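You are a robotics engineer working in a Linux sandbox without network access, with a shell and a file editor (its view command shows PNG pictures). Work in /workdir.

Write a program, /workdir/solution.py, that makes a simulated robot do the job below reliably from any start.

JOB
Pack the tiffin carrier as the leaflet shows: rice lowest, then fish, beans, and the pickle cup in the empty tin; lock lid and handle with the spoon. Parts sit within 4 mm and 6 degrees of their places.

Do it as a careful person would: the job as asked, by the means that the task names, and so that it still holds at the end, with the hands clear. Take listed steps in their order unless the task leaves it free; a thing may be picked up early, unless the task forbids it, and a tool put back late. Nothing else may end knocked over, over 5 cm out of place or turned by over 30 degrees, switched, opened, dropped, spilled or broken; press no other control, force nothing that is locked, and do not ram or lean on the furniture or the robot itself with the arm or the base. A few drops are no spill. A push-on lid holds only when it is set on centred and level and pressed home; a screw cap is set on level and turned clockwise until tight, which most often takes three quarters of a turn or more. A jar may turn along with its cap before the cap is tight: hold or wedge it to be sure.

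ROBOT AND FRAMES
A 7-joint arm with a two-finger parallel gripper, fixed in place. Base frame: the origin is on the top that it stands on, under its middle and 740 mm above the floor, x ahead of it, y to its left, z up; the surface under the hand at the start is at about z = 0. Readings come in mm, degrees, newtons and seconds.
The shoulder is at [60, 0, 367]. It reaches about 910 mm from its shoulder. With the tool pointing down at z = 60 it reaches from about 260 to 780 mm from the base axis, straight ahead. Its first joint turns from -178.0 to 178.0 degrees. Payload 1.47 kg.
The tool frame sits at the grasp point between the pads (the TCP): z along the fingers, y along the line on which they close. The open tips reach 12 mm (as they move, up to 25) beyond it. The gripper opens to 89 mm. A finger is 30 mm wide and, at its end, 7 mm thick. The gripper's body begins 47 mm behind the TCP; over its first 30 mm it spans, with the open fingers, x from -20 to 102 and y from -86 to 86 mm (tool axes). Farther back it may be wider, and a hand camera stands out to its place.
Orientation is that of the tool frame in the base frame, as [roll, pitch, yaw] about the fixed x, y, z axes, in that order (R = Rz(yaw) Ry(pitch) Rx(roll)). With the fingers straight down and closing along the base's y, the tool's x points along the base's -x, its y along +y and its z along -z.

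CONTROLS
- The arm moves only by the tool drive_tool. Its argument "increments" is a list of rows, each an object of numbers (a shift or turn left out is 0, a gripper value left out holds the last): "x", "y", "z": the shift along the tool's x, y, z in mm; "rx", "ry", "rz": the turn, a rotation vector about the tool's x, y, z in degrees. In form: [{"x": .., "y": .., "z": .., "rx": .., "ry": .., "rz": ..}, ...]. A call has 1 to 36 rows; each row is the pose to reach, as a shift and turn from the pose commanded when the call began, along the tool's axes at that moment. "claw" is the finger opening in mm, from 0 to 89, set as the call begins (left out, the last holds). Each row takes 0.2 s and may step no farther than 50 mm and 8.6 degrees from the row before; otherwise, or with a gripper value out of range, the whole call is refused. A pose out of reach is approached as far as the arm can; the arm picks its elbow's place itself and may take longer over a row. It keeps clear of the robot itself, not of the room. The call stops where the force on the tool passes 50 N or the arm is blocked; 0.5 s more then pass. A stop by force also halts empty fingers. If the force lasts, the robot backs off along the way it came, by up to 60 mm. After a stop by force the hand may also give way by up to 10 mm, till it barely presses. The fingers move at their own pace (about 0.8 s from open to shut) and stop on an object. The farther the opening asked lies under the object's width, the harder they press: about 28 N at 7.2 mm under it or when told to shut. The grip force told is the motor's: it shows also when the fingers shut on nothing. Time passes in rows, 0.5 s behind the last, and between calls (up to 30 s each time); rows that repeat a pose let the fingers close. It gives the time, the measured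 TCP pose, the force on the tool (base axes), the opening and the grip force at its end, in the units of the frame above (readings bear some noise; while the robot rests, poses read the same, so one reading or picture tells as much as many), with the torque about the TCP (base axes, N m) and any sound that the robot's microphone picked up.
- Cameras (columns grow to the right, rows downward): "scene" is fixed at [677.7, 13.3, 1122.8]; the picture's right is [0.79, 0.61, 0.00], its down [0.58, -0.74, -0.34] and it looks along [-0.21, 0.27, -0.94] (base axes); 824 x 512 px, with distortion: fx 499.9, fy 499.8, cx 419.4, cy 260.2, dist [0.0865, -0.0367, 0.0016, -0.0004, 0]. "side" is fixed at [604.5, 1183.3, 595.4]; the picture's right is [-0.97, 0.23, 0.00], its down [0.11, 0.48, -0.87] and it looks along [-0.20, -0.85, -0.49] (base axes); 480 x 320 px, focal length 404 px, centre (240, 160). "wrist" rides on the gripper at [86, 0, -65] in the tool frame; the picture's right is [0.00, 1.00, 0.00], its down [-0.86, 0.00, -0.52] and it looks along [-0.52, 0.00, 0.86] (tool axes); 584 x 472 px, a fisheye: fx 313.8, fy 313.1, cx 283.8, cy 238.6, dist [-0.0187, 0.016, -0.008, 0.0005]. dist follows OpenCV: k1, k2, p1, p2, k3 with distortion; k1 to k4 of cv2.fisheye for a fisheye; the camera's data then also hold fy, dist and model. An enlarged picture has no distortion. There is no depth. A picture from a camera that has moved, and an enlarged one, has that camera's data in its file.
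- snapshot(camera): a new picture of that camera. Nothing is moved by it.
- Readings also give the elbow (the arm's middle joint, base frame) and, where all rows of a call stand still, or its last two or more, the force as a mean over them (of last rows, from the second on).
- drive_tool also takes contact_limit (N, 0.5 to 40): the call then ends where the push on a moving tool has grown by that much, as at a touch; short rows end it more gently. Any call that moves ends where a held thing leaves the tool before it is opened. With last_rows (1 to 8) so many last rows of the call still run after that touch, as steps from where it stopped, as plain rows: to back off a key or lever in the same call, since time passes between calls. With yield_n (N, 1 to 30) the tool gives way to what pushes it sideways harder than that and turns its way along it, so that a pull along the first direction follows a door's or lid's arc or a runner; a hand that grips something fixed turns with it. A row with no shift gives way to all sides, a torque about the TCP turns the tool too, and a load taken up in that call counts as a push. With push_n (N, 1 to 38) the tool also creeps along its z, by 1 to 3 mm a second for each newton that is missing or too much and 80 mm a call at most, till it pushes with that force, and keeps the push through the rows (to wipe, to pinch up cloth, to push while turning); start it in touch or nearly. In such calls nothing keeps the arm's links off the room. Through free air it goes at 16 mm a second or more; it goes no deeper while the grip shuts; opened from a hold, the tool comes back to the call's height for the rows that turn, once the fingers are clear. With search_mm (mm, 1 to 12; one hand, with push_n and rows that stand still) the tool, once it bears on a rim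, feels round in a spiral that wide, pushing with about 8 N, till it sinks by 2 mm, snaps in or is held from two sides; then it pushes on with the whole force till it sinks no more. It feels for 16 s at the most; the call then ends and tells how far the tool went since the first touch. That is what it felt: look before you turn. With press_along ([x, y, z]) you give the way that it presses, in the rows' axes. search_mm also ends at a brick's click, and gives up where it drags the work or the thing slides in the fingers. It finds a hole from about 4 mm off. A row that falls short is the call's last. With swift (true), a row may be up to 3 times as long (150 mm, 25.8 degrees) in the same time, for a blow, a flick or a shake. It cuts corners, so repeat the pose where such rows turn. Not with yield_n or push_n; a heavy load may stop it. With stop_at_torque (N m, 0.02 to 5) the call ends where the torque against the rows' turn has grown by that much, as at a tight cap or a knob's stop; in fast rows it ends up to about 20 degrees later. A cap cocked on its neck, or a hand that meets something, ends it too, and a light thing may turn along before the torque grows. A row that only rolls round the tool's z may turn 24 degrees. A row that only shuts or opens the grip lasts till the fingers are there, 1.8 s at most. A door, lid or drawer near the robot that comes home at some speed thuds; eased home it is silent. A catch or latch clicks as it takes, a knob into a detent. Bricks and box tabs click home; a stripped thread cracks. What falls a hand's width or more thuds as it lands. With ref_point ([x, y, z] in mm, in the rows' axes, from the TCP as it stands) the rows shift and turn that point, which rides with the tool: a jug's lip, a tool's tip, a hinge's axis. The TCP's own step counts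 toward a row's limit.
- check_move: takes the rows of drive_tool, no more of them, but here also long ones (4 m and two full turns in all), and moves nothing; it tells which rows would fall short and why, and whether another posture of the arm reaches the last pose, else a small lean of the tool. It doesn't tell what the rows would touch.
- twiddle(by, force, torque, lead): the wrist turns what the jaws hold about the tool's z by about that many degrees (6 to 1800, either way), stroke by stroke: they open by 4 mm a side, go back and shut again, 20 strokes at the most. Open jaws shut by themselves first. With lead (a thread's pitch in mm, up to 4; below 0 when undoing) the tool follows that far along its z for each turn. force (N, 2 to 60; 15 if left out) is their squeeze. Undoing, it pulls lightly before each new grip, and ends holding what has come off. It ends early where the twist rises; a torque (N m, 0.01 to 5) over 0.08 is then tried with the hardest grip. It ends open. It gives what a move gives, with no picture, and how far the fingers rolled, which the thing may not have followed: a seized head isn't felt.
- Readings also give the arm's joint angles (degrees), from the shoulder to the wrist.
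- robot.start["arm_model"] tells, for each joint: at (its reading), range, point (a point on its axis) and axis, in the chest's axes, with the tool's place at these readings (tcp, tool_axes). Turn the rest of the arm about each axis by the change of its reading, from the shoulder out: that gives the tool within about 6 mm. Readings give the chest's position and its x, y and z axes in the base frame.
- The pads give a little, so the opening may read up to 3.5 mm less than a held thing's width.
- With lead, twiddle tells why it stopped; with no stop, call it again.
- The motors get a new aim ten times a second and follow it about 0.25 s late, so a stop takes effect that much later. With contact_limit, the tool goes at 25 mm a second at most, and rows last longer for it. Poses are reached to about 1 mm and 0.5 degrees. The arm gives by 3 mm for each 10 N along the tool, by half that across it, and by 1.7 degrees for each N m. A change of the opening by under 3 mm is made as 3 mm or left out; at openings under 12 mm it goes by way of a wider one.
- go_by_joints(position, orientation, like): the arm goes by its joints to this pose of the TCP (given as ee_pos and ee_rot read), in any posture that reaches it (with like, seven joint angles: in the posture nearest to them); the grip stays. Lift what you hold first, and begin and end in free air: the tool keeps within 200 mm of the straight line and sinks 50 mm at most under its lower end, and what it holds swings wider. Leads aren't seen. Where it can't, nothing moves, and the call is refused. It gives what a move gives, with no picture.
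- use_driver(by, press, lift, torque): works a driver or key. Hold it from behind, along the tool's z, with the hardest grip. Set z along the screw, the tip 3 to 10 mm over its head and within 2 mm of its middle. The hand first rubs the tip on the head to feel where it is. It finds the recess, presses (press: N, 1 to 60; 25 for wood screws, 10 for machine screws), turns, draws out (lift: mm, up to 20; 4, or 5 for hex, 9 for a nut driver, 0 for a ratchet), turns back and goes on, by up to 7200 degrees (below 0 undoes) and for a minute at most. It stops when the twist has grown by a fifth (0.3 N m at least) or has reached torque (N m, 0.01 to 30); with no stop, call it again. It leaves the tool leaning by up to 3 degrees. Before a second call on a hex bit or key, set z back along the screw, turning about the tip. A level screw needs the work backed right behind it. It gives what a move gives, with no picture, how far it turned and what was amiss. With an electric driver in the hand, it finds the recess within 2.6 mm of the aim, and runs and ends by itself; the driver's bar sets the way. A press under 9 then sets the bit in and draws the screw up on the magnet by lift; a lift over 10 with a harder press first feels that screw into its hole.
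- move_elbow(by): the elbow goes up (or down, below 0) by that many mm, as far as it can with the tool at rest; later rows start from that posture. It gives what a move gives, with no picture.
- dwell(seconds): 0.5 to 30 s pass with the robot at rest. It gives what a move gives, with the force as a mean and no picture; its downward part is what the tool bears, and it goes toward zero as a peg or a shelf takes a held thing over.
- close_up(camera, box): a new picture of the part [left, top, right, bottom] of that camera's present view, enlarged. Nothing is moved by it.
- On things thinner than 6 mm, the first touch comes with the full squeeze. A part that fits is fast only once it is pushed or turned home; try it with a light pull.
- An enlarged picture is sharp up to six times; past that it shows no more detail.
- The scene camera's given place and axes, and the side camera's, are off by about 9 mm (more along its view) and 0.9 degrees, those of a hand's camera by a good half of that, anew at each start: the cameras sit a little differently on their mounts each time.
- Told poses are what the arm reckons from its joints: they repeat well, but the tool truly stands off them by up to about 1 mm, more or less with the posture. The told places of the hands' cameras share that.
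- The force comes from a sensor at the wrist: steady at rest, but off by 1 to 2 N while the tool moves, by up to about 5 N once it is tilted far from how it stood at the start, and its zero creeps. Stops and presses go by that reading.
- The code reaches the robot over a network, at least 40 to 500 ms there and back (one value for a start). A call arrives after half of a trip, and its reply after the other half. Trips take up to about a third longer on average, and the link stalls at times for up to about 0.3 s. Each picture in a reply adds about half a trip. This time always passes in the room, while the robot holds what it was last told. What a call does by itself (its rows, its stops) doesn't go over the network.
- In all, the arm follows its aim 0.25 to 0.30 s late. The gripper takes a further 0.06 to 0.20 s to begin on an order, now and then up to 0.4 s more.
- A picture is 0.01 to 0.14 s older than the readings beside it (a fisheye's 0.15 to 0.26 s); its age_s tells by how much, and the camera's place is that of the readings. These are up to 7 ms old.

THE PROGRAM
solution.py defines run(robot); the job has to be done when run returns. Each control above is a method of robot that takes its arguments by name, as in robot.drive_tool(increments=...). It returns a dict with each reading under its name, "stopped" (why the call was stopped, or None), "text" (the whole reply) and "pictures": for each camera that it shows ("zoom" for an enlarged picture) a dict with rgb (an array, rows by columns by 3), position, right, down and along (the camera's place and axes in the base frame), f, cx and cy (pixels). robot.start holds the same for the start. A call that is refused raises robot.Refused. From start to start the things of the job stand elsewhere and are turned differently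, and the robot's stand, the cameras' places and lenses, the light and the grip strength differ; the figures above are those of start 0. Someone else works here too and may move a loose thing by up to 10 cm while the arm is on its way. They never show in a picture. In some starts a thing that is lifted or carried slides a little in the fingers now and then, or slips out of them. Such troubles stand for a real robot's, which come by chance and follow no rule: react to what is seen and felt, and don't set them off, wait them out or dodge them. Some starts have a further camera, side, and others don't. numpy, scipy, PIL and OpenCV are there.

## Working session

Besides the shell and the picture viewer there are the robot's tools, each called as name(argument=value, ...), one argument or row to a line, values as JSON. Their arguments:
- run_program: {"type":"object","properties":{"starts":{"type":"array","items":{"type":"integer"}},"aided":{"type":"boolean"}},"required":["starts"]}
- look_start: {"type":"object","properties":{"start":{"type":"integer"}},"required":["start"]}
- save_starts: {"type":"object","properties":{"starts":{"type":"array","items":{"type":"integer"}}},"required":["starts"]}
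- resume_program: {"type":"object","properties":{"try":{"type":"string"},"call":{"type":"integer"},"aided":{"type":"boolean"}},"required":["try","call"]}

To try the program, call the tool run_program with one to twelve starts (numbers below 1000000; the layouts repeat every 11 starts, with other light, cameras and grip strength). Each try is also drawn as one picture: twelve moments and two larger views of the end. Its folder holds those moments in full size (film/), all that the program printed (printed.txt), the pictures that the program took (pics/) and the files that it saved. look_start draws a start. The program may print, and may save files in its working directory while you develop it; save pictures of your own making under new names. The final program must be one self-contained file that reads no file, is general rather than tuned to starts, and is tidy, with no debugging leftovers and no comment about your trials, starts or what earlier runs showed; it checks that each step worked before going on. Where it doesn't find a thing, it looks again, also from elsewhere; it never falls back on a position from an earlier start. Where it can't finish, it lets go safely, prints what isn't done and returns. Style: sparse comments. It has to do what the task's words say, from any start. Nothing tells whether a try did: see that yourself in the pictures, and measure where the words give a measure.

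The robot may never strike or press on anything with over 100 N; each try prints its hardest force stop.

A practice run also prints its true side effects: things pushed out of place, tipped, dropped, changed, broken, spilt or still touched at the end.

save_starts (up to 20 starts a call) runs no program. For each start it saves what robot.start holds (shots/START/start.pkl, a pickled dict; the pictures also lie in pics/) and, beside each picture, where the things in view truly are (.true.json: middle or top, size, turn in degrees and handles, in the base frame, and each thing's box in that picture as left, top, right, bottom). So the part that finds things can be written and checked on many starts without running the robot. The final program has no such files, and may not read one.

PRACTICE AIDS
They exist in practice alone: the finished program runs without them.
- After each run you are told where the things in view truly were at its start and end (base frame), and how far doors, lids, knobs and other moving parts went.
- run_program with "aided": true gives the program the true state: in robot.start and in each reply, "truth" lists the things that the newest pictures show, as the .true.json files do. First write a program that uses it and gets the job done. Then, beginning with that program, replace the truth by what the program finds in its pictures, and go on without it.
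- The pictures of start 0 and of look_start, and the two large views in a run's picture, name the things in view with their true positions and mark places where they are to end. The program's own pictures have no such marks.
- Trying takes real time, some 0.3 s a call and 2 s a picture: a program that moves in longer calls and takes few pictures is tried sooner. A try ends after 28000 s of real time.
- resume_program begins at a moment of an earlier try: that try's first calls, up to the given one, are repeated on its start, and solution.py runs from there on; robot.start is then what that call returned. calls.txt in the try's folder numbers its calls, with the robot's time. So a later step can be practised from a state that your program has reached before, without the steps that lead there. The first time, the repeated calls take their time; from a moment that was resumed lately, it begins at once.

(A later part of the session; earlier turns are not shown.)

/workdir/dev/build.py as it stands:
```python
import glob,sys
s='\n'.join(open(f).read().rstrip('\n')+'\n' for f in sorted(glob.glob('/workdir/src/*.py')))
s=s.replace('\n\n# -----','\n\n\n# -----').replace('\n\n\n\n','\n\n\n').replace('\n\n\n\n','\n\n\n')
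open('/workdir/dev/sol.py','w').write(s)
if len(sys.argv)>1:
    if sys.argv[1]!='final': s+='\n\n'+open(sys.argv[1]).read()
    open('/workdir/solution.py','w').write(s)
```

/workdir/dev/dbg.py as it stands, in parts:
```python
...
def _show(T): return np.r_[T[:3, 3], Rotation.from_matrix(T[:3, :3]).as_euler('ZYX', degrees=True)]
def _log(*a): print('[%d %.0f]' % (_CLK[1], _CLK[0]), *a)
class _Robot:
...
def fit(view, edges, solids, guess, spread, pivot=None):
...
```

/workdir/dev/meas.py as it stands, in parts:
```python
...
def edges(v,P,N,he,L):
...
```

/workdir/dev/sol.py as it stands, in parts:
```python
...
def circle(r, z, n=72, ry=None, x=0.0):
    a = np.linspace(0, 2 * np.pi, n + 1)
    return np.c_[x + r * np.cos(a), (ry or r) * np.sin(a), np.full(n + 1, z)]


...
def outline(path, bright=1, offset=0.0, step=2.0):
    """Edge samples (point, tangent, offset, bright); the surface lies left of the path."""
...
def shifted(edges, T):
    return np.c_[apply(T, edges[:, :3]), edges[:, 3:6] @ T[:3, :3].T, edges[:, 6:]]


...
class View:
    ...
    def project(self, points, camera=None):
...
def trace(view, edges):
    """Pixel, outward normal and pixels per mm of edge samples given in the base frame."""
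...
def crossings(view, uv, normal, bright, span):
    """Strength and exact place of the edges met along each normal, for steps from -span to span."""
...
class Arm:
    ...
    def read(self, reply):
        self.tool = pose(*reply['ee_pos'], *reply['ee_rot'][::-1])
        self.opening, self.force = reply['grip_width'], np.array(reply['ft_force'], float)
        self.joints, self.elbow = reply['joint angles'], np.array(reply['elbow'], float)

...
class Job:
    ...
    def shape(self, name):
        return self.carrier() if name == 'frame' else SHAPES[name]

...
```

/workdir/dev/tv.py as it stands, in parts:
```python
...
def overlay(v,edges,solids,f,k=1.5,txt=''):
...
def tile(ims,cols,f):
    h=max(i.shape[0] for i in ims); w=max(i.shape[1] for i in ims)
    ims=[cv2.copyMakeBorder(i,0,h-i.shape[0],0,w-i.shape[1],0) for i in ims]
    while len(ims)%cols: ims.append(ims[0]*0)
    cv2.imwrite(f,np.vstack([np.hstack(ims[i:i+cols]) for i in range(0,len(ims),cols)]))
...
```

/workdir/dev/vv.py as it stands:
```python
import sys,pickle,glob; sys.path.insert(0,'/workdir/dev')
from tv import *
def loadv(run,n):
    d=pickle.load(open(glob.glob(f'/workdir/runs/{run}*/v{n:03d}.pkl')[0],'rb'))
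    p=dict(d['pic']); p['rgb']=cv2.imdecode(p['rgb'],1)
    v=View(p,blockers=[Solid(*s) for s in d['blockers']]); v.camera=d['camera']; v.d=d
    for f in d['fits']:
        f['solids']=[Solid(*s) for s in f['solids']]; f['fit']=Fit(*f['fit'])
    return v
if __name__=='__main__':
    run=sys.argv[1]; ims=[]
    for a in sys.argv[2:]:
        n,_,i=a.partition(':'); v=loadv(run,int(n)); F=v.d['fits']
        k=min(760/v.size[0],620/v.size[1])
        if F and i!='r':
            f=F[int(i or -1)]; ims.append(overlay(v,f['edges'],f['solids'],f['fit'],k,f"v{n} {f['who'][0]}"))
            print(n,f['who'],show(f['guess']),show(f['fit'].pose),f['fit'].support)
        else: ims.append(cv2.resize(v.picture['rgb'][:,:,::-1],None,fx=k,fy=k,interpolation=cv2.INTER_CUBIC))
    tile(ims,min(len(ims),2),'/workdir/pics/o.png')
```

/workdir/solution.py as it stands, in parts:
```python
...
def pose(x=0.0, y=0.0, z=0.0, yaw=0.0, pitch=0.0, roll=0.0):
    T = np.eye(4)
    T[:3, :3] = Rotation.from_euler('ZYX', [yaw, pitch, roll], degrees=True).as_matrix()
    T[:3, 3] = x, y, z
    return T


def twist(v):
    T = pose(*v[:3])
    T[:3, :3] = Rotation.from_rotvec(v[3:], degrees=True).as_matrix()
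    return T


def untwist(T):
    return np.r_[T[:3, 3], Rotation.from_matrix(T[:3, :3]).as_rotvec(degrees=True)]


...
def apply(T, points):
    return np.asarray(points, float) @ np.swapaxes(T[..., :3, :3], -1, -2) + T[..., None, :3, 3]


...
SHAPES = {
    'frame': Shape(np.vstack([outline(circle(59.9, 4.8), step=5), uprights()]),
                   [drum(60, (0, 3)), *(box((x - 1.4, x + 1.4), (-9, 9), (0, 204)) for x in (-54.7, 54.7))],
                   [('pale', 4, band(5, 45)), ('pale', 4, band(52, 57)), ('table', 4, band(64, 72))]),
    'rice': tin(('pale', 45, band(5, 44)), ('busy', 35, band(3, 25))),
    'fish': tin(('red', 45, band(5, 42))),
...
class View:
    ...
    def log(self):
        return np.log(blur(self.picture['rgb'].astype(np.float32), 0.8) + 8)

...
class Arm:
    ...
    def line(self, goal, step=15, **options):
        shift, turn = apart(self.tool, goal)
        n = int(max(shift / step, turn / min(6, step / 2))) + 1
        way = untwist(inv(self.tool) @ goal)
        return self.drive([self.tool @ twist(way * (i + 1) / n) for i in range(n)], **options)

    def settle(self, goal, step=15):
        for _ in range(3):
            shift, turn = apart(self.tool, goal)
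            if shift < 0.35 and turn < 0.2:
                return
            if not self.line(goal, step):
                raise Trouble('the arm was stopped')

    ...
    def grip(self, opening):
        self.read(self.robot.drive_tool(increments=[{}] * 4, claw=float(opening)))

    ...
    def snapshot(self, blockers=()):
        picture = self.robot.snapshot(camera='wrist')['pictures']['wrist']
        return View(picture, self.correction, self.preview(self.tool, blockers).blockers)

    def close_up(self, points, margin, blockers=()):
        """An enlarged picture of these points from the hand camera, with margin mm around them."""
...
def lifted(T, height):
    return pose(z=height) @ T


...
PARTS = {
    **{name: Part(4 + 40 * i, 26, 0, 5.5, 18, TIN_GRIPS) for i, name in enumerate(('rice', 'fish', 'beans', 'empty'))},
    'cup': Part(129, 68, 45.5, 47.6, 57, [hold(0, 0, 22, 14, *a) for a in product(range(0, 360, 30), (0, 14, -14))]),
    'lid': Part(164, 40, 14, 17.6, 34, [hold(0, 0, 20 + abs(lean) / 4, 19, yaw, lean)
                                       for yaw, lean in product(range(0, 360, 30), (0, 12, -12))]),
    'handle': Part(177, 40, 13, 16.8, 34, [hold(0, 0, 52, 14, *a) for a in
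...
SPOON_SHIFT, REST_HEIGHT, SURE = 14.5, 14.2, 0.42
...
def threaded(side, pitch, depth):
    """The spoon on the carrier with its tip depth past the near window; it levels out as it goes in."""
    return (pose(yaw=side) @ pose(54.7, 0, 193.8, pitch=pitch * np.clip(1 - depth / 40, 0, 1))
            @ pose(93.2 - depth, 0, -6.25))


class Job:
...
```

```bash
cd /workdir; python3 - <<'EOF'
p='dev/dbg.py'; s=open(p).read()
s=s.replace("def _log(*a): print('[%d %.0f]' % (_CLK[1], _CLK[0]), *a)","""_print = print
def _log(*a):
    with open('log.txt', 'a') as f: _print('[%d %.0f]' % (_CLK[1], _CLK[0]), *a, file=f)
def print(*a): _log(*a); _print(*a)""")
open(p,'w').write(s)
EOF
for s in 0 1 2 3; do echo == $s; grep -E "Trouble|MOVED|left the|heard|d=([3-9]|[0-9][0-9])" runs/013_start$s/printed.txt | cut -c1-210; done; grep -A12 "take spoon" runs/013_start3/printed.txt | head -12
```

```text
== 0
[31 100]   ** MOVED rice ([556.0, 8.0], 0.0, 59.0, 0) -> ([497.0, 50.0], 0.0, 60.0, 0)
Trouble: the rice has moved.
[170 372] grasp empty v56 d=6.1 off [-0.  -0.7  8.  -1.2  0.8 -0.6] at [347.4 257.9 123.7 -37.1  -0.3  -0.7] ([347.0, 258.0], 124.0, 142.0, 0) F [-0.9 -0.2  0.9] w 5.6
[259 536] grasp handle v82 d=3.0 off [ 0.6 -0.1 -1.3  0.2  1.  -0.6] at [264.1 713.   21.6  43.2  -0.6  -0.4] ([263.0, 712.0], 20.0, 43.0, 0) F [-0.1  0.  -0.3] w 16.8
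[266 552] grasp handle v85 d=3.7 off [ 0.4 -0.1  0.1  0.1  0.8 -0.4] at [346.9 258.  218.7 -37.4   0.4  -0.3] ([347.0, 258.0], 218.0, -38.0, 1) F [-0.8 -0.7 -0.8] w 16.8
[300 611] grasp spoon v93 d=4.2 off [-2.2  0.6  3.2  0.1 -0.7  0. ] at [519.  222.9  32.   79.4   0.8   0.3] ([519.0, 227.0], 35.0, 79.0, 0) F [-0.6 -0.7 -1. ] w 29.6
[301 616]   ! drive_tool stopped in row 7: the held thing left the tool; the commanded pose is now the measured one [] [508.4, 237.6, 117.3] F [-0.5, -0.6, -0.3] w 23.6 q [ 159.  -61. -113.  100.  -59.   79.   
Trouble: the arm was stopped.
Trouble: the fingers met something at the spoon.
Trouble: the fingers met something at the spoon.
== 1
[21 54]   ** MOVED rice ([382.0, -203.0], 0.0, 146.0, 0) -> ([436.0, -243.0], 0.0, 145.0, 0)
Trouble: the rice has moved.
[36 80]   ! drive_tool stopped in row 5: the held thing left the tool; the commanded pose is now the measured one [] [388.5, -235.7, 122.3] F [-0.4, -0.2, -0.2] w 0.0 q [  2.  14. -36. 142.  18.  27. -17.]
Trouble: the arm was stopped.
[52 108] grasp rice v22 d=7.0 off [ 0.4  0.4  5.7 -0.8 -0.8 -0.6] at [479.5  55.3 260.8 139.2  -0.1   1. ] ([480.0, 56.0], 259.0, 139.0, 1) F [-0.3  0.  -2.5] w 5.5
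[117 244]   ! drive_tool stopped in row 6: the held thing left the tool; the commanded pose is now the measured one [] [320.8, -134.0, 143.9] F [0.3, -0.3, 0.0] w 0.0 q [ 25. -18. -59. 164. -33.  30. -38.]
Trouble: the arm was stopped.
[133 278]   ! drive_tool stopped in row 7: the held thing left the tool; the commanded pose is now the measured one [] [322.9, -141.6, 160.9] F [0.2, -0.2, 0.2] w 0.0 q [ -4. -15. -27. 163. -13.  31. -31.]
Trouble: the arm was stopped.
[177 365] grasp empty v56 d=4.3 off [-1.3 -0.2  4.   1.9  0.   1.2] at [532.6 160.4  16.7 113.   -0.1  -1.5] ([531.0, 159.0], 19.0, -67.0, 0) F [ 0.8 -0.1 -0.2] w 5.5
[210 428]   ! drive_tool stopped in row 7: the held thing left the tool; the commanded pose is now the measured one [] [352.8, -222.3, 89.3] F [0.6, 0.0, 0.6] w 45.6 q [-13.  14. -21. 150.  16.  17.  -7.]
Trouble: the arm was stopped.
[288 579] grasp handle v89 d=4.5 off [ 2.3  0.7  0.6 -1.6 -2.4 -0.3] at [471.7  44.9 235.3 -40.8   1.4  -1.7] ([473.0, 46.0], 231.0, 139.0, 3) F [ 1.   0.6 -0.2] w 16.8
[292 586] grasp handle v90 d=4.1 off [ 1.5  0.8  4.4 -1.5 -2.2 -0.1] at [441.  -18.9 218.6 -40.8  -0.2  -0.1] ([441.0, -18.0], 217.0, 139.0, 3) F [ 0.7  0.4 -0.1] w 16.8
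Trouble: the spoon is not seen in the fingers.
Trouble: the spoon is not seen in the fingers.
[353 718] grasp spoon v108 d=11.9 off [-1.4 -0.1  0.9 -0.2  3.9 -0.6] at [557.5 -97.   30.4  52.4  -4.5  -0.4] ([558.0, -96.0], 24.0, 52.0, 5) F [ 0.8  0.7 -0.2] w 29.5
Trouble: the spoon is not seen in the fingers.
== 2
[42 114]   ! drive_tool stopped in row 5: the held thing left the tool; the commanded pose is now the measured one [] [366.0, -43.4, 110.3] F [-0.1, -0.2, -0.4] w 0.0 q [ 19.   0. -27. 162.   1.  18. -22.]
Trouble: the arm was stopped.
[55 136] grasp rice v23 d=3.1 off [-0.9  0.5  2.3 -1.   0.2 -1.6] at [395.4 -96.9  18.1   6.8  -0.3  -0.8] ([395.0, -95.0], 19.0, 6.0, 1) F [ 0.   0.2 -2.5] w 5.5
[58 143] grasp rice v25 d=3.4 off [-0.9 -0.1  4.  -0.   0.2 -1.5] at [362.1 159.9 263.9 -63.7  -0.3   0.9] ([362.0, 160.0], 263.0, -64.0, 2) F [-0.1  0.1 -2.4] w 5.5
[116 267]   ! drive_tool stopped in row 4: the held thing left the tool; the commanded pose is now the measured one [] [282.2, 44.8, 122.6] F [-0.3, -0.2, 0.0] w 0.0 q [ 46. -16. -39. 170. -26.  34.  -3.]
Trouble: the arm was stopped.
[167 365] grasp empty v57 d=5.1 off [-0.6 -0.1  6.5 -0.6  0.1 -1.1] at [310.4 102.6 232.4 -64.    0.1   0.2] ([310.0, 103.0], 232.0, 116.0, 1) F [-0.1 -0.2 -1.2] w 5.5
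[236 494] grasp lid v77 d=3.6 off [ 0.5  0.2 -0.9  0.5  0.4  2.4] at [384.3 136.9 266.8 113.6  -0.4   0.1] ([384.0, 136.0], 265.0, 113.0, 1) F [-0.1  0.1 -1. ] w 17.6
[261 541]   ! drive_tool stopped in row 6: the held thing left the tool; the commanded pose is now the measured one [] [659.9, 396.2, 85.5] F [0.0, -0.1, -0.3] w 11.5 q [ 23.  60.  13.  71.  -9.  37. -20.]
Trouble: the handle slipped out.
[277 571] grasp handle v89 d=3.0 off [ 0.4  1.  -1.9 -2.1 -0.5 -0.1] at [476.5 178.7 267.9 -64.   -0.   -1.7] ([477.0, 180.0], 263.0, -64.0, 5) F [ 0.1  0.1 -1.3] w 16.8
[281 577] grasp handle v90 d=4.2 off [ 1.2  0.9  0.7 -2.1 -2.1  0.1] at [424.5 133.8 219.1 -63.7   1.7   0.3] ([424.0, 134.0], 218.0, -63.0, 3) F [ 0.2 -0.1 -1.1] w 16.8
== 3
[97 231] grasp beans v31 d=3.8 off [ 0.3  1.   0.2  0.1 -0.6 -2.1] at [236.2  52.3  20.1  49.8   0.4   0.3] ([235.0, 52.0], 20.0, 49.0, 1) F [-0.1 -0.2 -1.6] w 5.6
[263 577] grasp spoon v78 d=3.6 off [-2.   0.6  2.6  0.3 -0.6  0.7] at [615.1   5.5  32.9  43.    0.5  -0. ] ([617.0, 8.0], 35.0, 43.0, 0) F [-0.1 -0.4 -0.6] w 29.6
[271 596] grasp spoon v81 d=16.8 off [-1.9  1.5  8.  -0.5 -8.3  2.8] at [560.9 214.9 192.9  38.7   6.7  -1.5] ([566.0, 219.0], 185.0, 41.0, 2) F [-0.1 -1.1 -0.5] w 29.6
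[275 602] grasp spoon v82 d=4.3 off [-2.8  1.5  7.7 -0.4 -7.4  4.1] at [560.2 216.4 187.   39.5  -0.7  -0.1] ([567.0, 220.0], 169.0, 42.0, 9) F [-0.3 -0.6 -0.5] w 29.6
[279 607] grasp spoon v83 d=6.6 off [-0.5  0.3  6.   1.8 -6.2  5. ] at [561.7 219.1 187.7  39.7  -0.8   2.2] ([569.0, 218.0], 170.0, 44.0, 9) F [-0.1 -0.8 -0.4] w 29.6
[291 623] grasp spoon v85 d=23.0 off [-3.8  0.3  3.8  0.6  1.1  0.6] at [554.3 200.  180.5  45.3  -7.   -0.1] ([557.0, 203.0], 170.0, 45.0, 8) F [-0.3 -0.6 -0.9] w 29.6
[299 634] grasp spoon v87 d=17.2 off [-2.7  1.   6.4  0.2 -5.   2.6] at [547.9 204.2 192.6  38.6   6.1  -0.5] ([554.0, 208.0], 187.0, 40.0, 1) F [-0.4 -0.7 -0.6] w 29.6
[307 651] grasp spoon v89 d=19.8 off [-2.4  0.2  2.9  0.3  2.6  0.7] at [388.3 -31.8 287.6  42.1  -7.6   0.7] ([390.0, -30.0], 276.0, 42.0, 8) F [ 0.1 -0.5 -0.6] w 29.6
[312 664] grasp spoon v90 d=17.3 off [-1.3  1.1  5.6 -0.1 -4.1  2.5] at [561.7 213.3 192.8  38.    6.4  -1. ] ([566.0, 216.0], 186.0, 40.0, 1) F [-0.3 -0.5 -0.7] w 29.6
Trouble: the spoon is not seen in the fingers.
[317 675]   ** MOVED spoon rest ([608.0, -1.0], 0.0, 43.0, 0) -> ([596.0, -23.0], 0.0, 55.0, 0)
[318 675] grasp spoon v92 d=21.8 off [-6.5 -0.2  3.8  0.3  4.2  0.6] at [617.3   6.8  24.7  45.   -8.7   1. ] ([621.0, 11.0], 13.0, 45.0, 9) F [ 0.  -0.5 -0.6] w 29.6
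Trouble: the fingers missed the spoon.
Trouble: the fingers missed the spoon.
[253 554] take spoon polar [  5.6 614.9  35.2  37.8  15.    0. ]
[256 564] measure spoon v77 0.93 [616.6   7.2  14.5  43.4] ([617.0, 8.0], 15.0, 43.0, 0)
[263 577] grasp spoon v78 d=3.6 off [-2.   0.6  2.6  0.3 -0.6  0.7] at [615.1   5.5  32.9  43.    0.5  -0. ] ([617.0, 8.0], 35.0, 43.0, 0) F [-0.1 -0.4 -0.6] w 29.6
[265 585] measure frame v79 0.69 [432.6 104.9  -0.4  40.5] ([432.0, 105.0], 0.0, 40.0, 0)
[266 585] grasp spoon v80 d=2.5 off [-3.3  0.4  4.3  0.4 -1.5  0.7] at [310.7  92.2 265.7  40.3   1.    0.3] ([315.0, 96.0], 266.0, 40.0, 1) F [ 0.1 -0.5 -0.4] w 29.6
[271 596] grasp spoon v81 d=16.8 off [-1.9  1.5  8.  -0.5 -8.3  2.8] at [560.9 214.9 192.9  38.7   6.7  -1.5] ([566.0, 219.0], 185.0, 41.0, 2) F [-0.1 -1.1 -0.5] w 29.6
[275 602] grasp spoon v82 d=4.3 off [-2.8  1.5  7.7 -0.4 -7.4  4.1] at [560.2 216.4 187.   39.5  -0.7  -0.1] ([567.0, 220.0], 169.0, 42.0, 9) F [-0.3 -0.6 -0.5] w 29.6
[279 607] grasp spoon v83 d=6.6 off [-0.5  0.3  6.   1.8 -6.2  5. ] at [561.7 219.1 187.7  39.7  -0.8   2.2] ([569.0, 218.0], 170.0, 44.0, 9) F [-0.1 -0.8 -0.4] w 29.6
[286 617] window v84 [432.9 104.6  -0.3  40.5] polar [ 25.4 621.  213.3  20.5   9.   -0.7]
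[291 623] grasp spoon v85 d=23.0 off [-3.8  0.3  3.8  0.6  1.1  0.6] at [554.3 200.  180.5  45.3  -7.   -0.1] ([557.0, 203.0], 170.0, 45.0, 8) F [-0.3 -0.6 -0.9] w 29.6
[295 629] grasp spoon v86 d=1.5 off [-3.8  0.4  3.9  0.5  1.5  0.8] at [550.  204.3 186.4  40.2  -0.4  -0.1] ([554.0, 208.0], 187.0, 40.0, 1) F [-0.5 -0.6 -0.6] w 29.6
[299 634] grasp spoon v87 d=17.2 off [-2.7  1.   6.4  0.2 -5.   2.6] at [547.9 204.2 192.6  38.6   6.1  -0.5] ([554.0, 208.0], 187.0, 40.0, 1) F [-0.4 -0.7 -0.6] w 29.6
```

```bash
cd /workdir; python3 dev/vv.py 013_start3 85 86 87 89
```

```text
85 ['check_grasp', 'new', 'aim'] [554.12 199.87 181.17  45.28  -6.23   0.03] [554.34 200.02 180.45  45.31  -6.99  -0.07] 0.5871470475507501
86 ['check_grasp', 'new', 'aim'] [550.01 204.3  186.39  40.26  -0.43  -0.03] [549.98 204.26 186.37  40.24  -0.43  -0.09] 0.44624464613028253
87 ['check_grasp', 'new', 'aim'] [547.74 204.14 191.95  38.71   5.53  -0.47] [547.87 204.15 192.6   38.64   6.12  -0.54] 0.4747965426694875
89 ['check_grasp', 'new', 'approach'] [388.17 -31.88 287.5   42.11  -7.6    0.68] [388.3  -31.76 287.57  42.12  -7.65   0.67] 0.837335147446982
```

View /workdir/pics/o.png

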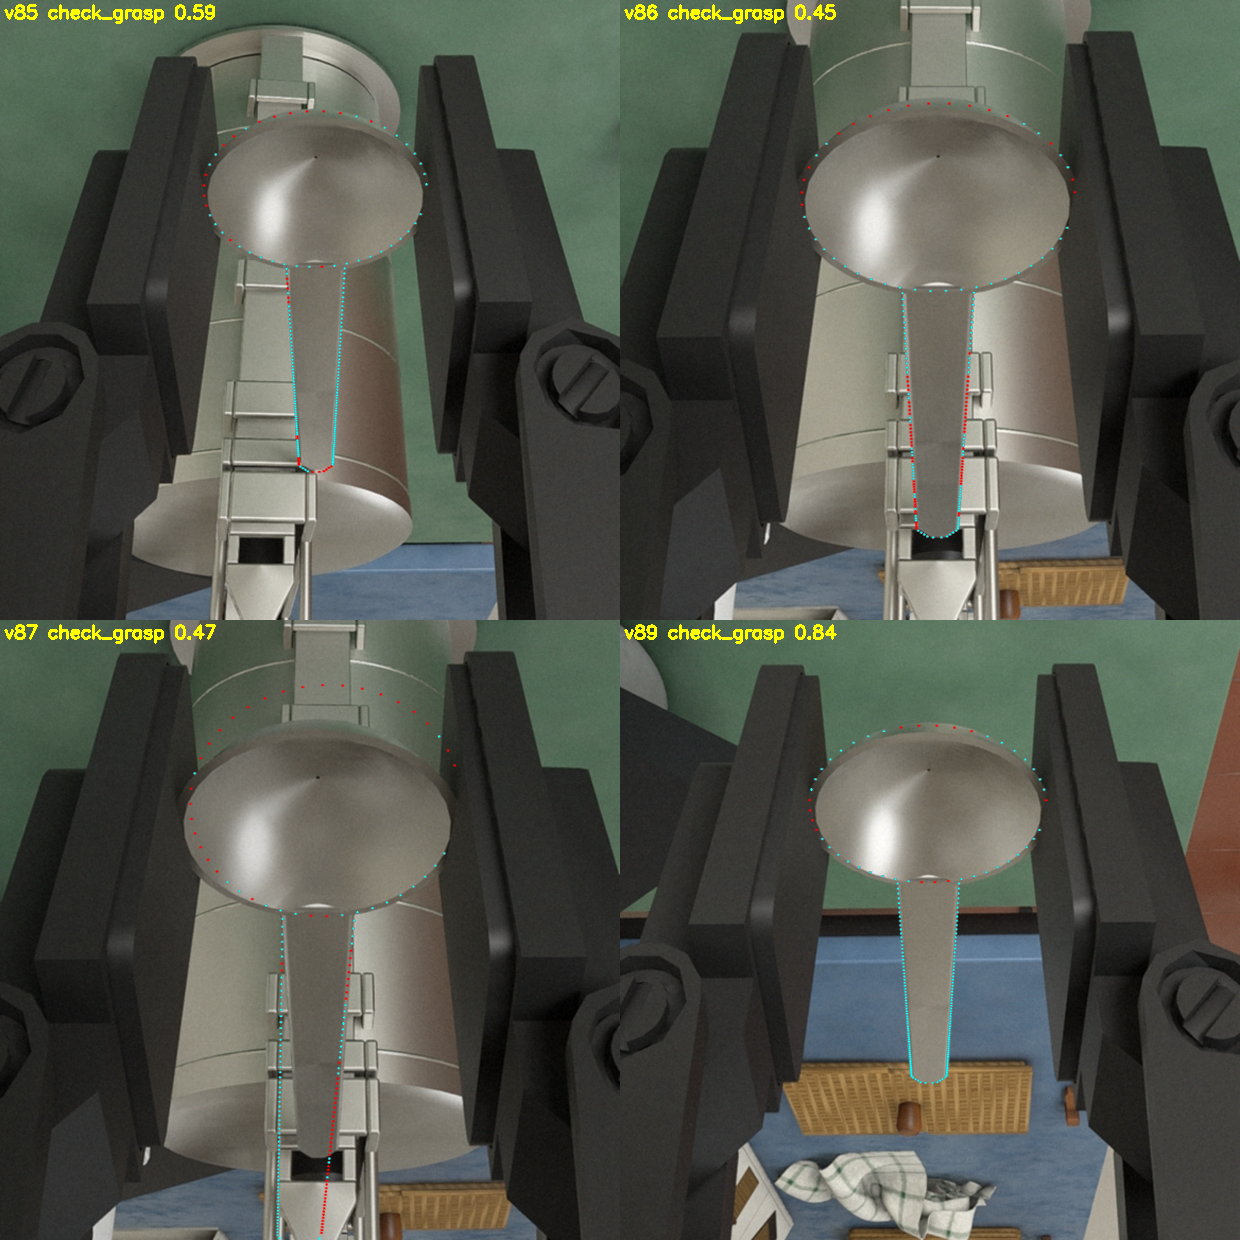

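```bash
cd /workdir; python3 dev/vv.py 013_start1 100:r 107:r >/dev/null; cp pics/o.png pics/a.png; python3 dev/vv.py 013_start2 102 103 106:r 107:r; python3 - <<'EOF'
import cv2,numpy as np
a=cv2.imread('/workdir/pics/a.png'); b=cv2.imread('/workdir/pics/o.png')
w=max(a.shape[1],b.shape[1])
im=np.vstack([cv2.copyMakeBorder(i,0,0,0,w-i.shape[1],0) for i in (a,b)])
cv2.imwrite('/workdir/pics/o.png',im)
EOF
```

```text
102 ['aim_at_window', 'new', 'lock'] [424.03 133.62   0.   116.24   0.     0.  ] [423.02 133.14  -0.31 116.24   0.     0.  ] 0.7159912488860639
103 ['check_grasp', 'new', 'aim'] [491.43  -5.22 186.27 -64.11  -0.83   0.33] [491.51  -5.4  186.29 -64.1   -0.89   0.32] 0.8597524483349984
```

View /workdir/pics/o.png

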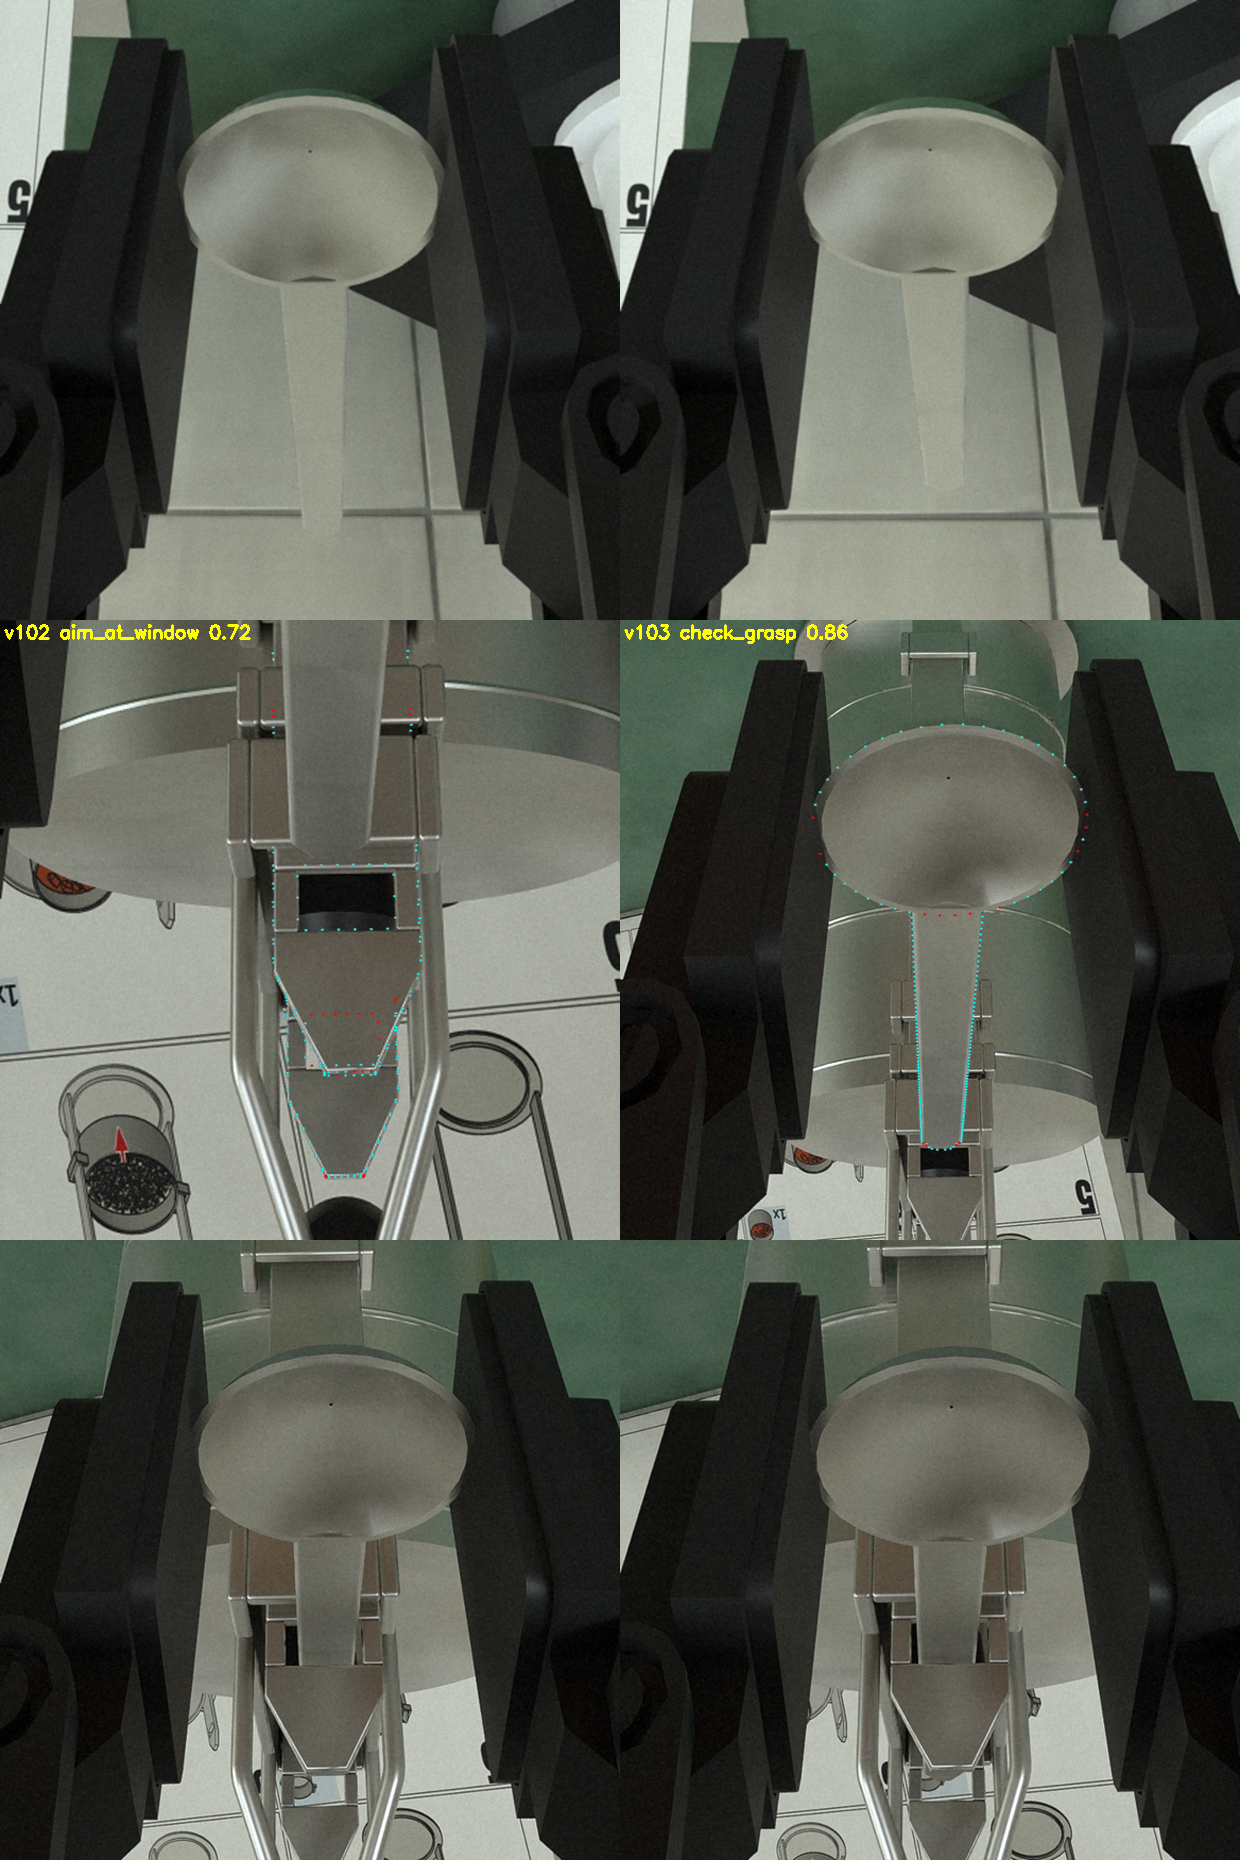

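```bash
cd /workdir; cat > dev/resume.py <<'EOF'
# resume.py RUN CALL [experiment.py]: builds solution.py that goes on from that call
import sys,re,glob,subprocess,numpy as np
run,call=sys.argv[1],int(sys.argv[2])
d=glob.glob(f'/workdir/runs/{run}*')[0]; f=glob.glob(d+'/log.txt') or [d+'/printed.txt']
num=lambda s:[float(x) for x in s.split()]
packed={}; cal=fr=None; at={}; last=None
for l in open(f[0]):
    m=re.match(r'\[(\d+) \d+\] (.*)',l)
    if not m: continue
    if int(m[1])>call: break
    t=m[2]
    if t.startswith('calib'): cal=num(re.findall(r'\[([^\]]*)\]',t)[0])
    if t.startswith('survey'): at.update(eval(t[7:]))
    if t.startswith('measure frame') and float(t.split()[3])>.42: fr=num(re.findall(r'\[([^\]]*)\]',t)[0])
    if t.startswith('let go'): last=t.split()[2]
    if t.startswith('seat'): packed[last]=1
subprocess.run(['python3','/workdir/dev/build.py','/workdir/dev/dbg.py'])
s=open('/workdir/solution.py').read()
s+=f'''
def _prep(j):
    j.arm.correction = twist(np.array({cal}) / [1, 1, 1, 10, 10, 10])
    j.at = {{n: pose(*p, REST_HEIGHT * (n == 'spoon'), a + 1e-3) for n, (p, a) in {at}.items() if n not in {list(packed)}}}
    j.at['frame'] = pose({fr[0]}, {fr[1]}, 0, {fr[3]})
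    j.packed = {{n: pose(z=PARTS[n].seat) for n in {list(packed)}}}
    _log('calib', np.array({cal})); _log('survey', {at})
Job.prepare = _prep
_pack = Job.pack
Job.pack = lambda j, n: None if n in j.packed else _pack(j, n)
_run2 = run
def run(robot):
    st = robot.drive_tool(increments=[{{}}]); st = dict(st); st['pictures'] = dict(robot.snapshot(camera='wrist')['pictures'])
    class R:
        start = st; Refused = robot.Refused
        def __getattr__(s, k): return getattr(robot, k)
    _CLK[1] = {call} + 2
    _run2(R())
'''
if len(sys.argv)>3: s+=open(sys.argv[3]).read()
open('/workdir/solution.py','w').write(s)
EOF
cat > dev/ex6.py <<'EOF'
def _ex(j, n):
    if n != 'spoon': return
    a = j.arm; F = j.at['frame']; j.held = 'spoon'; j._grip = PARTS['spoon'].grips[0]
    j.grasp = twist([-1.6, .1, 1, .4, .4, -.4]) @ inv(j._grip)
    side = 180
    def go(T, step=8): a.settle(F @ T @ inv(j.grasp), step)
    def look(tag):
        r = j.robot.dwell(seconds=0.6); a.read(r)
        v = a.close_up(apply(a.tool @ j.grasp, SHAPES['spoon'].edges[:, :3]), 12)
        f = fit(v, SHAPES['spoon'].edges, SHAPES['spoon'].solids, a.tool @ j.grasp, [1, .5, 1, 1, 2, 1], a.tool)
        _log(tag, 'v%d' % _N[0], 'F', np.array(r['ft_force']), 'T', np.array(r['ft_torque']) * 1000, 'gf', r['grip_force'], 'w', a.opening, 'tool', _show(inv(F) @ a.tool), _TRUTH.get('spoon'), untwist(inv(a.tool) @ f.pose @ j._grip), '%.2f' % f.support)
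    look('start')
    go(lifted(threaded(side, 0, -22), 28)); go(lifted(threaded(side, 0, 10), 28)); look('above')
    for h in (22, 20, 18, 16, 14, 12, 10):
        a.line(F @ lifted(threaded(side, 0, 10), h) @ inv(j.grasp), 2); look('h%d' % h)
    go(lifted(threaded(side, 0, 10), 20)); look('up')
    go(lifted(threaded(side, 0, -22), 20)); look('back')
    for i in range(3): j.robot.dwell(seconds=15); look('wait')
    a.grip(0); look('shut')
    for i in range(3): j.robot.dwell(seconds=15); look('wait')
Job.pack = _ex
EOF
python3 dev/resume.py 013_start2 323 dev/ex6.py; tail -32 solution.py | head -16
```

```text
Job.prepare = _prep
_pack = Job.pack
Job.pack = lambda j, n: None if n in j.packed else _pack(j, n)
_run2 = run
def run(robot):
    st = robot.drive_tool(increments=[{}]); st = dict(st); st['pictures'] = dict(robot.snapshot(camera='wrist')['pictures'])
    class R:
        start = st; Refused = robot.Refused
        def __getattr__(s, k): return getattr(robot, k)
    _CLK[1] = 323 + 2
    _run2(R())
def _ex(j, n):
    if n != 'spoon': return
    a = j.arm; F = j.at['frame']; j.held = 'spoon'; j._grip = PARTS['spoon'].grips[0]
    j.grasp = twist([-1.6, .1, 1, .4, .4, -.4]) @ inv(j._grip)
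    side = 180
```

resume_program(
  try="013_start2",
  call=323,
  aided=true,
)

```text
start 2: the program ran to its end; ended at 803 s after 64 calls; force stops 0; side effects: tiffin spoon is still touched; picture: runs/014_start2/film.png
truly, at the start (base frame, mm): carrier frame middle [423.0, 133.0, 106.0], turned -64.0 degrees; rice tin middle [403.0, -111.0, 23.0], turned 32.0 degrees; chilli fish tin middle [750.0, 219.0, 23.0], turned 69.0 degrees; bean tin middle [240.0, 75.0, 23.0], turned 47.0 degrees; empty tin middle [586.0, 258.0, 23.0], turned -128.0 degrees; pickle cup middle [295.0, -322.0, 15.0], turned -143.0 degrees; carrier lid middle [227.0, -198.0, 13.0], turned 15.0 degrees; carrying handle middle [661.0, 400.0, 30.0], turned 55.0 degrees; locking spoon middle [558.0, -8.0, 19.0], turned 38.0 degrees; spoon rest middle [548.0, -16.0, 10.0], turned 38.0 degrees; leaflet middle [377.0, 462.0, 133.0], turned 51.0 degrees
truly, at the end (base frame, mm): carrier frame middle [423.0, 133.0, 106.0], turned -64.0 degrees; rice tin middle [423.0, 134.0, 27.0], turned -64.0 degrees; chilli fish tin middle [424.0, 135.0, 67.0], turned -64.0 degrees; bean tin middle [424.0, 134.0, 107.0], turned -63.0 degrees; empty tin middle [423.0, 134.0, 147.0], turned 116.0 degrees; pickle cup middle [425.0, 132.0, 144.0], turned -116.0 degrees; carrier lid middle [424.0, 134.0, 177.0], turned 116.0 degrees; carrying handle middle [423.0, 135.0, 207.0], turned -63.0 degrees; locking spoon middle [501.0, -20.0, 210.0], turned -64.0 degrees; spoon rest middle [548.0, -16.0, 10.0], turned 38.0 degrees
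The carrier is packed and locked.
```

```bash
cd /workdir; cut -c1-260 runs/014_start2/log.txt | sed 's/  */ /g'
```

```text
[325 0] calib [-2. 3.6 7.1 1.6 0.5 1.4]
[325 0] survey {'frame': ([426.0, 136.0], 0), 'handle': ([666.0, 396.0], 56), 'spoon': ([562.0, -8.0], 40), 'beans': ([242.0, 72.0], 0), 'cup': ([298.0, -328.0], 0), 'lid': ([226.0, -200.0], 0), 'fish': ([758.0, 224.0], 0), 'rice': ([410.0, -112.0], 0), 'empty
[327 656] start v1 F [ 0. -0.3 -0.5] T [ 60. -20. 10.] gf 16.4 w 29.5 tool [-247. -0.2 209.2 180. 15.2 180. ] ([500.0, -20.0], 187.0, -64.0, 1) [-1.2 0. 0.8 0.4 0.8 -0.4] 0.82
[335 666] above v2 F [ 0. -0.2 -0.4] T [ 50. -30. 10.] gf 16.2 w 29.5 tool [-215.8 -0. 236.6 -179.9 15.5 179.8] ([485.0, 8.0], 213.0, -64.0, 1) [-1.3 0.3 0.8 0.4 1.4 -0.2] 0.84
[338 669] h22 v3 F [-0.1 -0.2 0. ] T [ 50. -30. 20.] gf 16.0 w 29.5 tool [-215.7 0.1 230.5 179.4 15.3 179.4] ([486.0, 8.0], 206.0, -64.0, 2) [-1.2 -0.1 0.8 0.5 1.5 -0.4] 0.84
[341 672] h20 v4 F [-0.1 -0.4 -0.3] T [100. -40. 10.] gf 16.4 w 29.5 tool [-215.7 0.1 228.2 179.4 15.3 179.4] ([486.0, 8.0], 206.0, -64.0, 1) [-1.3 0.1 0.7 0.3 0.7 -0.4] 0.84
[344 674] h18 v5 F [ 0. -0.2 -0.1] T [ 70. -10. 10.] gf 16.3 w 29.5 tool [-216. -0.6 226.9 179.5 15.4 179.9] ([487.0, 8.0], 206.0, -64.0, 0) [-1.3 0.2 1. 0.3 0.3 -0.3] 0.84
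[347 677] h16 v6 F [ 0.2 -0.1 -0.1] T [50. 10. 30.] gf 16.4 w 29.5 tool [-215.3 0.5 224.5 179.9 15.3 179.4] ([485.0, 8.0], 205.0, -64.0, 1) [-1.2 0. 1.1 0.4 -1.1 -0.4] 0.80
[350 680] h14 v7 F [-0.3 -0.3 -0.1] T [ 50. -70. 0.] gf 16.1 w 29.5 tool [-215.9 -0.7 222.5 179.4 15.7 179.2] ([487.0, 8.0], 202.0, -64.0, 1) [-0.9 0.2 0.8 0.3 -0.9 -0.3] 0.83
[353 683] h12 v8 F [ 0. -0.2 -0.3] T [ 50. -20. 30.] gf 16.4 w 29.5 tool [-216.3 0.2 221.4 179.4 15.2 179.4] ([486.0, 7.0], 201.0, -64.0, 2) [-0.8 0.1 1.2 0.4 -2.2 -0.4] 0.85
[356 686] h10 v9 F [-0.2 -0.4 -0.3] T [ 80. -50. 10.] gf 16.6 w 29.5 tool [-214.8 0. 217.7 -179.9 15.4 179.9] ([485.0, 8.0], 197.0, -64.0, 3) [-0.4 -0.2 0.9 0.5 -3.1 -0.3] 0.83
[361 691] up v10 F [-0.3 0. -0.3] T [ 30. -70. 10.] gf 16.6 w 29.5 tool [-215.2 -0.1 229.2 179.9 15.5 179.3] ([485.0, 8.0], 208.0, -64.0, 3) [-0.4 0.1 1.1 0.4 -2.9 -0.3] 0.78
[366 697] back v11 F [-0.2 -0.2 -0.4] T [ 60. -60. 10.] gf 16.4 w 29.5 tool [-247. -0.6 228.5 179.5 15. 179.5] ([500.0, -20.0], 208.0, -64.0, 2) [-0.6 0.1 0.8 0.3 -2.6 -0.3] 0.85
[369 714] wait v12 F [-0.2 -0.1 -0.5] T [ 40. -60. 10.] gf 16.7 w 29.5 tool [-247. -0.6 228.6 179.5 15. 179.5] ([500.0, -20.0], 208.0, -64.0, 1) [-0.7 0.1 0.8 0.4 -1.8 -0.3] 0.84
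[372 732] wait v13 F [-0.3 -0.1 -0.4] T [ 40. -80. 10.] gf 16.5 w 29.5 tool [-247. -0.6 228.6 179.5 15. 179.5] ([500.0, -20.0], 209.0, -64.0, 1) [-0.9 0.1 0.8 0.4 -0.9 -0.3] 0.84
[375 748] wait v14 F [ 0.1 0. -0.5] T [ 40. -20. 20.] gf 16.2 w 29.5 tool [-247. -0.6 228.5 179.5 15. 179.5] ([501.0, -20.0], 208.0, -64.0, 0) [-1.3 0.1 0.9 0.4 -0.5 -0.2] 0.83
[378 751] shut v15 F [-0.2 0. -0.3] T [ 20. -60. 10.] gf 26.9 w 29.5 tool [-247. -0.6 228.4 179.5 15. 179.5] ([501.0, -20.0], 207.0, -64.0, 1) [-1.2 0.1 0.8 0.4 0. -0.3] 0.86
[381 768] wait v16 F [-0.4 -0.1 -0.5] T [ 50. -80. 0.] gf 26.7 w 29.5 tool [-247. -0.6 228.4 179.5 14.9 179.5] ([501.0, -20.0], 206.0, -64.0, 1) [-1.4 0.1 0.7 0.4 0.5 -0.3] 0.87
[384 785] wait v17 F [-0.3 -0.2 -0.2] T [ 50. -70. 0.] gf 27.7 w 29.5 tool [-247. -0.6 228.4 179.5 15. 179.5] ([501.0, -20.0], 204.0, -64.0, 2) [-1.5 0.1 0.8 0.4 1.2 -0.3] 0.87
[387 802] wait v18 F [-0.3 0. -0.2] T [ 30. -70. 10.] gf 26.9 w 29.5 tool [-247. -0.6 228.4 179.5 15. 179.5] ([501.0, -20.0], 202.0, -64.0, 2) [-1.6 0.1 0.7 0.4 1.8 -0.3] 0.87
[387 802] The carrier is packed and locked.
[387 802] real time 512
```

```bash
cd /workdir; cat > dev/t_sp2.py <<'EOF'
from vv import *
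S=SHAPES['spoon']
V=[loadv(r,n) for r,n in [('013_start2',97),('013_start2',99),('013_start3',89),('013_start3',78),('013_start1',105),('013_start0',93),('014',1),('014',12)]]
for v in V:
    f=v.d['fits'][-1]['fit']; T=f.pose; o=[]
    for k in np.arange(.86,1.05,.01):
        e=shifted(outline(circle(22.6*k,8,72,15.1*k,72.4),0),T); uv,n,s=trace(v,e)
        st,pl=crossings(v,uv,n,e[:,7],2); o.append((st*(np.abs(pl)<1)).max(1).mean())
    print(np.round(np.array(o)*100).astype(int), round(np.median(s),1))
print(np.arange(86,105))
EOF
python3 dev/t_sp2.py; python3 - <<'EOF'
import sys; sys.path.insert(0,'/workdir/dev')
from vv import *
ims=[]
for r,n in [('013_start2',97),('013_start3',78),('013_start1',105),('013_start0',93)]:
    v=loadv(r,n); f=v.d['fits'][-1]; im=overlay(v,f['edges'],f['solids'],f['fit'],2.2)
    c=v.project(apply(f['fit'].pose,[[72.4,0,8]]))[0]*2.2; x,y=c.astype(int); ims.append(im[max(0,y-250):y+250,max(0,x-350):x+350])
tile(ims,2,'/workdir/pics/o.png')
EOF
```

```text
[11 12  8  8  5  4 39 78 27  8  9  9  6 38 66 30 10 10 18 15] 8.4
[10  6  5  7  9  8 39 72 41  5  7  9  5 39 62 33 14 16 23 25] 8.3
[13 11 14 13  7  6 10 19 21 20 17 18 27 31 44 33 23 21  9  8] 7.3
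[ 3  9 19 16 13 10 11  9 14 21 15 18 20 33 40 29  8  7  7 12] 8.1
[10  6  5  5  8  5 41 68 26  8 11  9  4 26 68 39  9  9 15 14] 8.4
[ 5  4 13 14 12  9 10 12 12 16 23 13 27 37 42 31 12  4  5  9] 7.9
[ 8  8  5  5  7  8 28 55 50 21  3 13  9 11 54 46 20  7 14 21] 8.6
[ 8  6  6  6  6  7 23 49 51 17  3 10  7  7 54 50 23  8 10  8] 8.6
[ 86  87  88  89  90  91  92  93  94  95  96  97  98  99 100 101 102 103 104]
```

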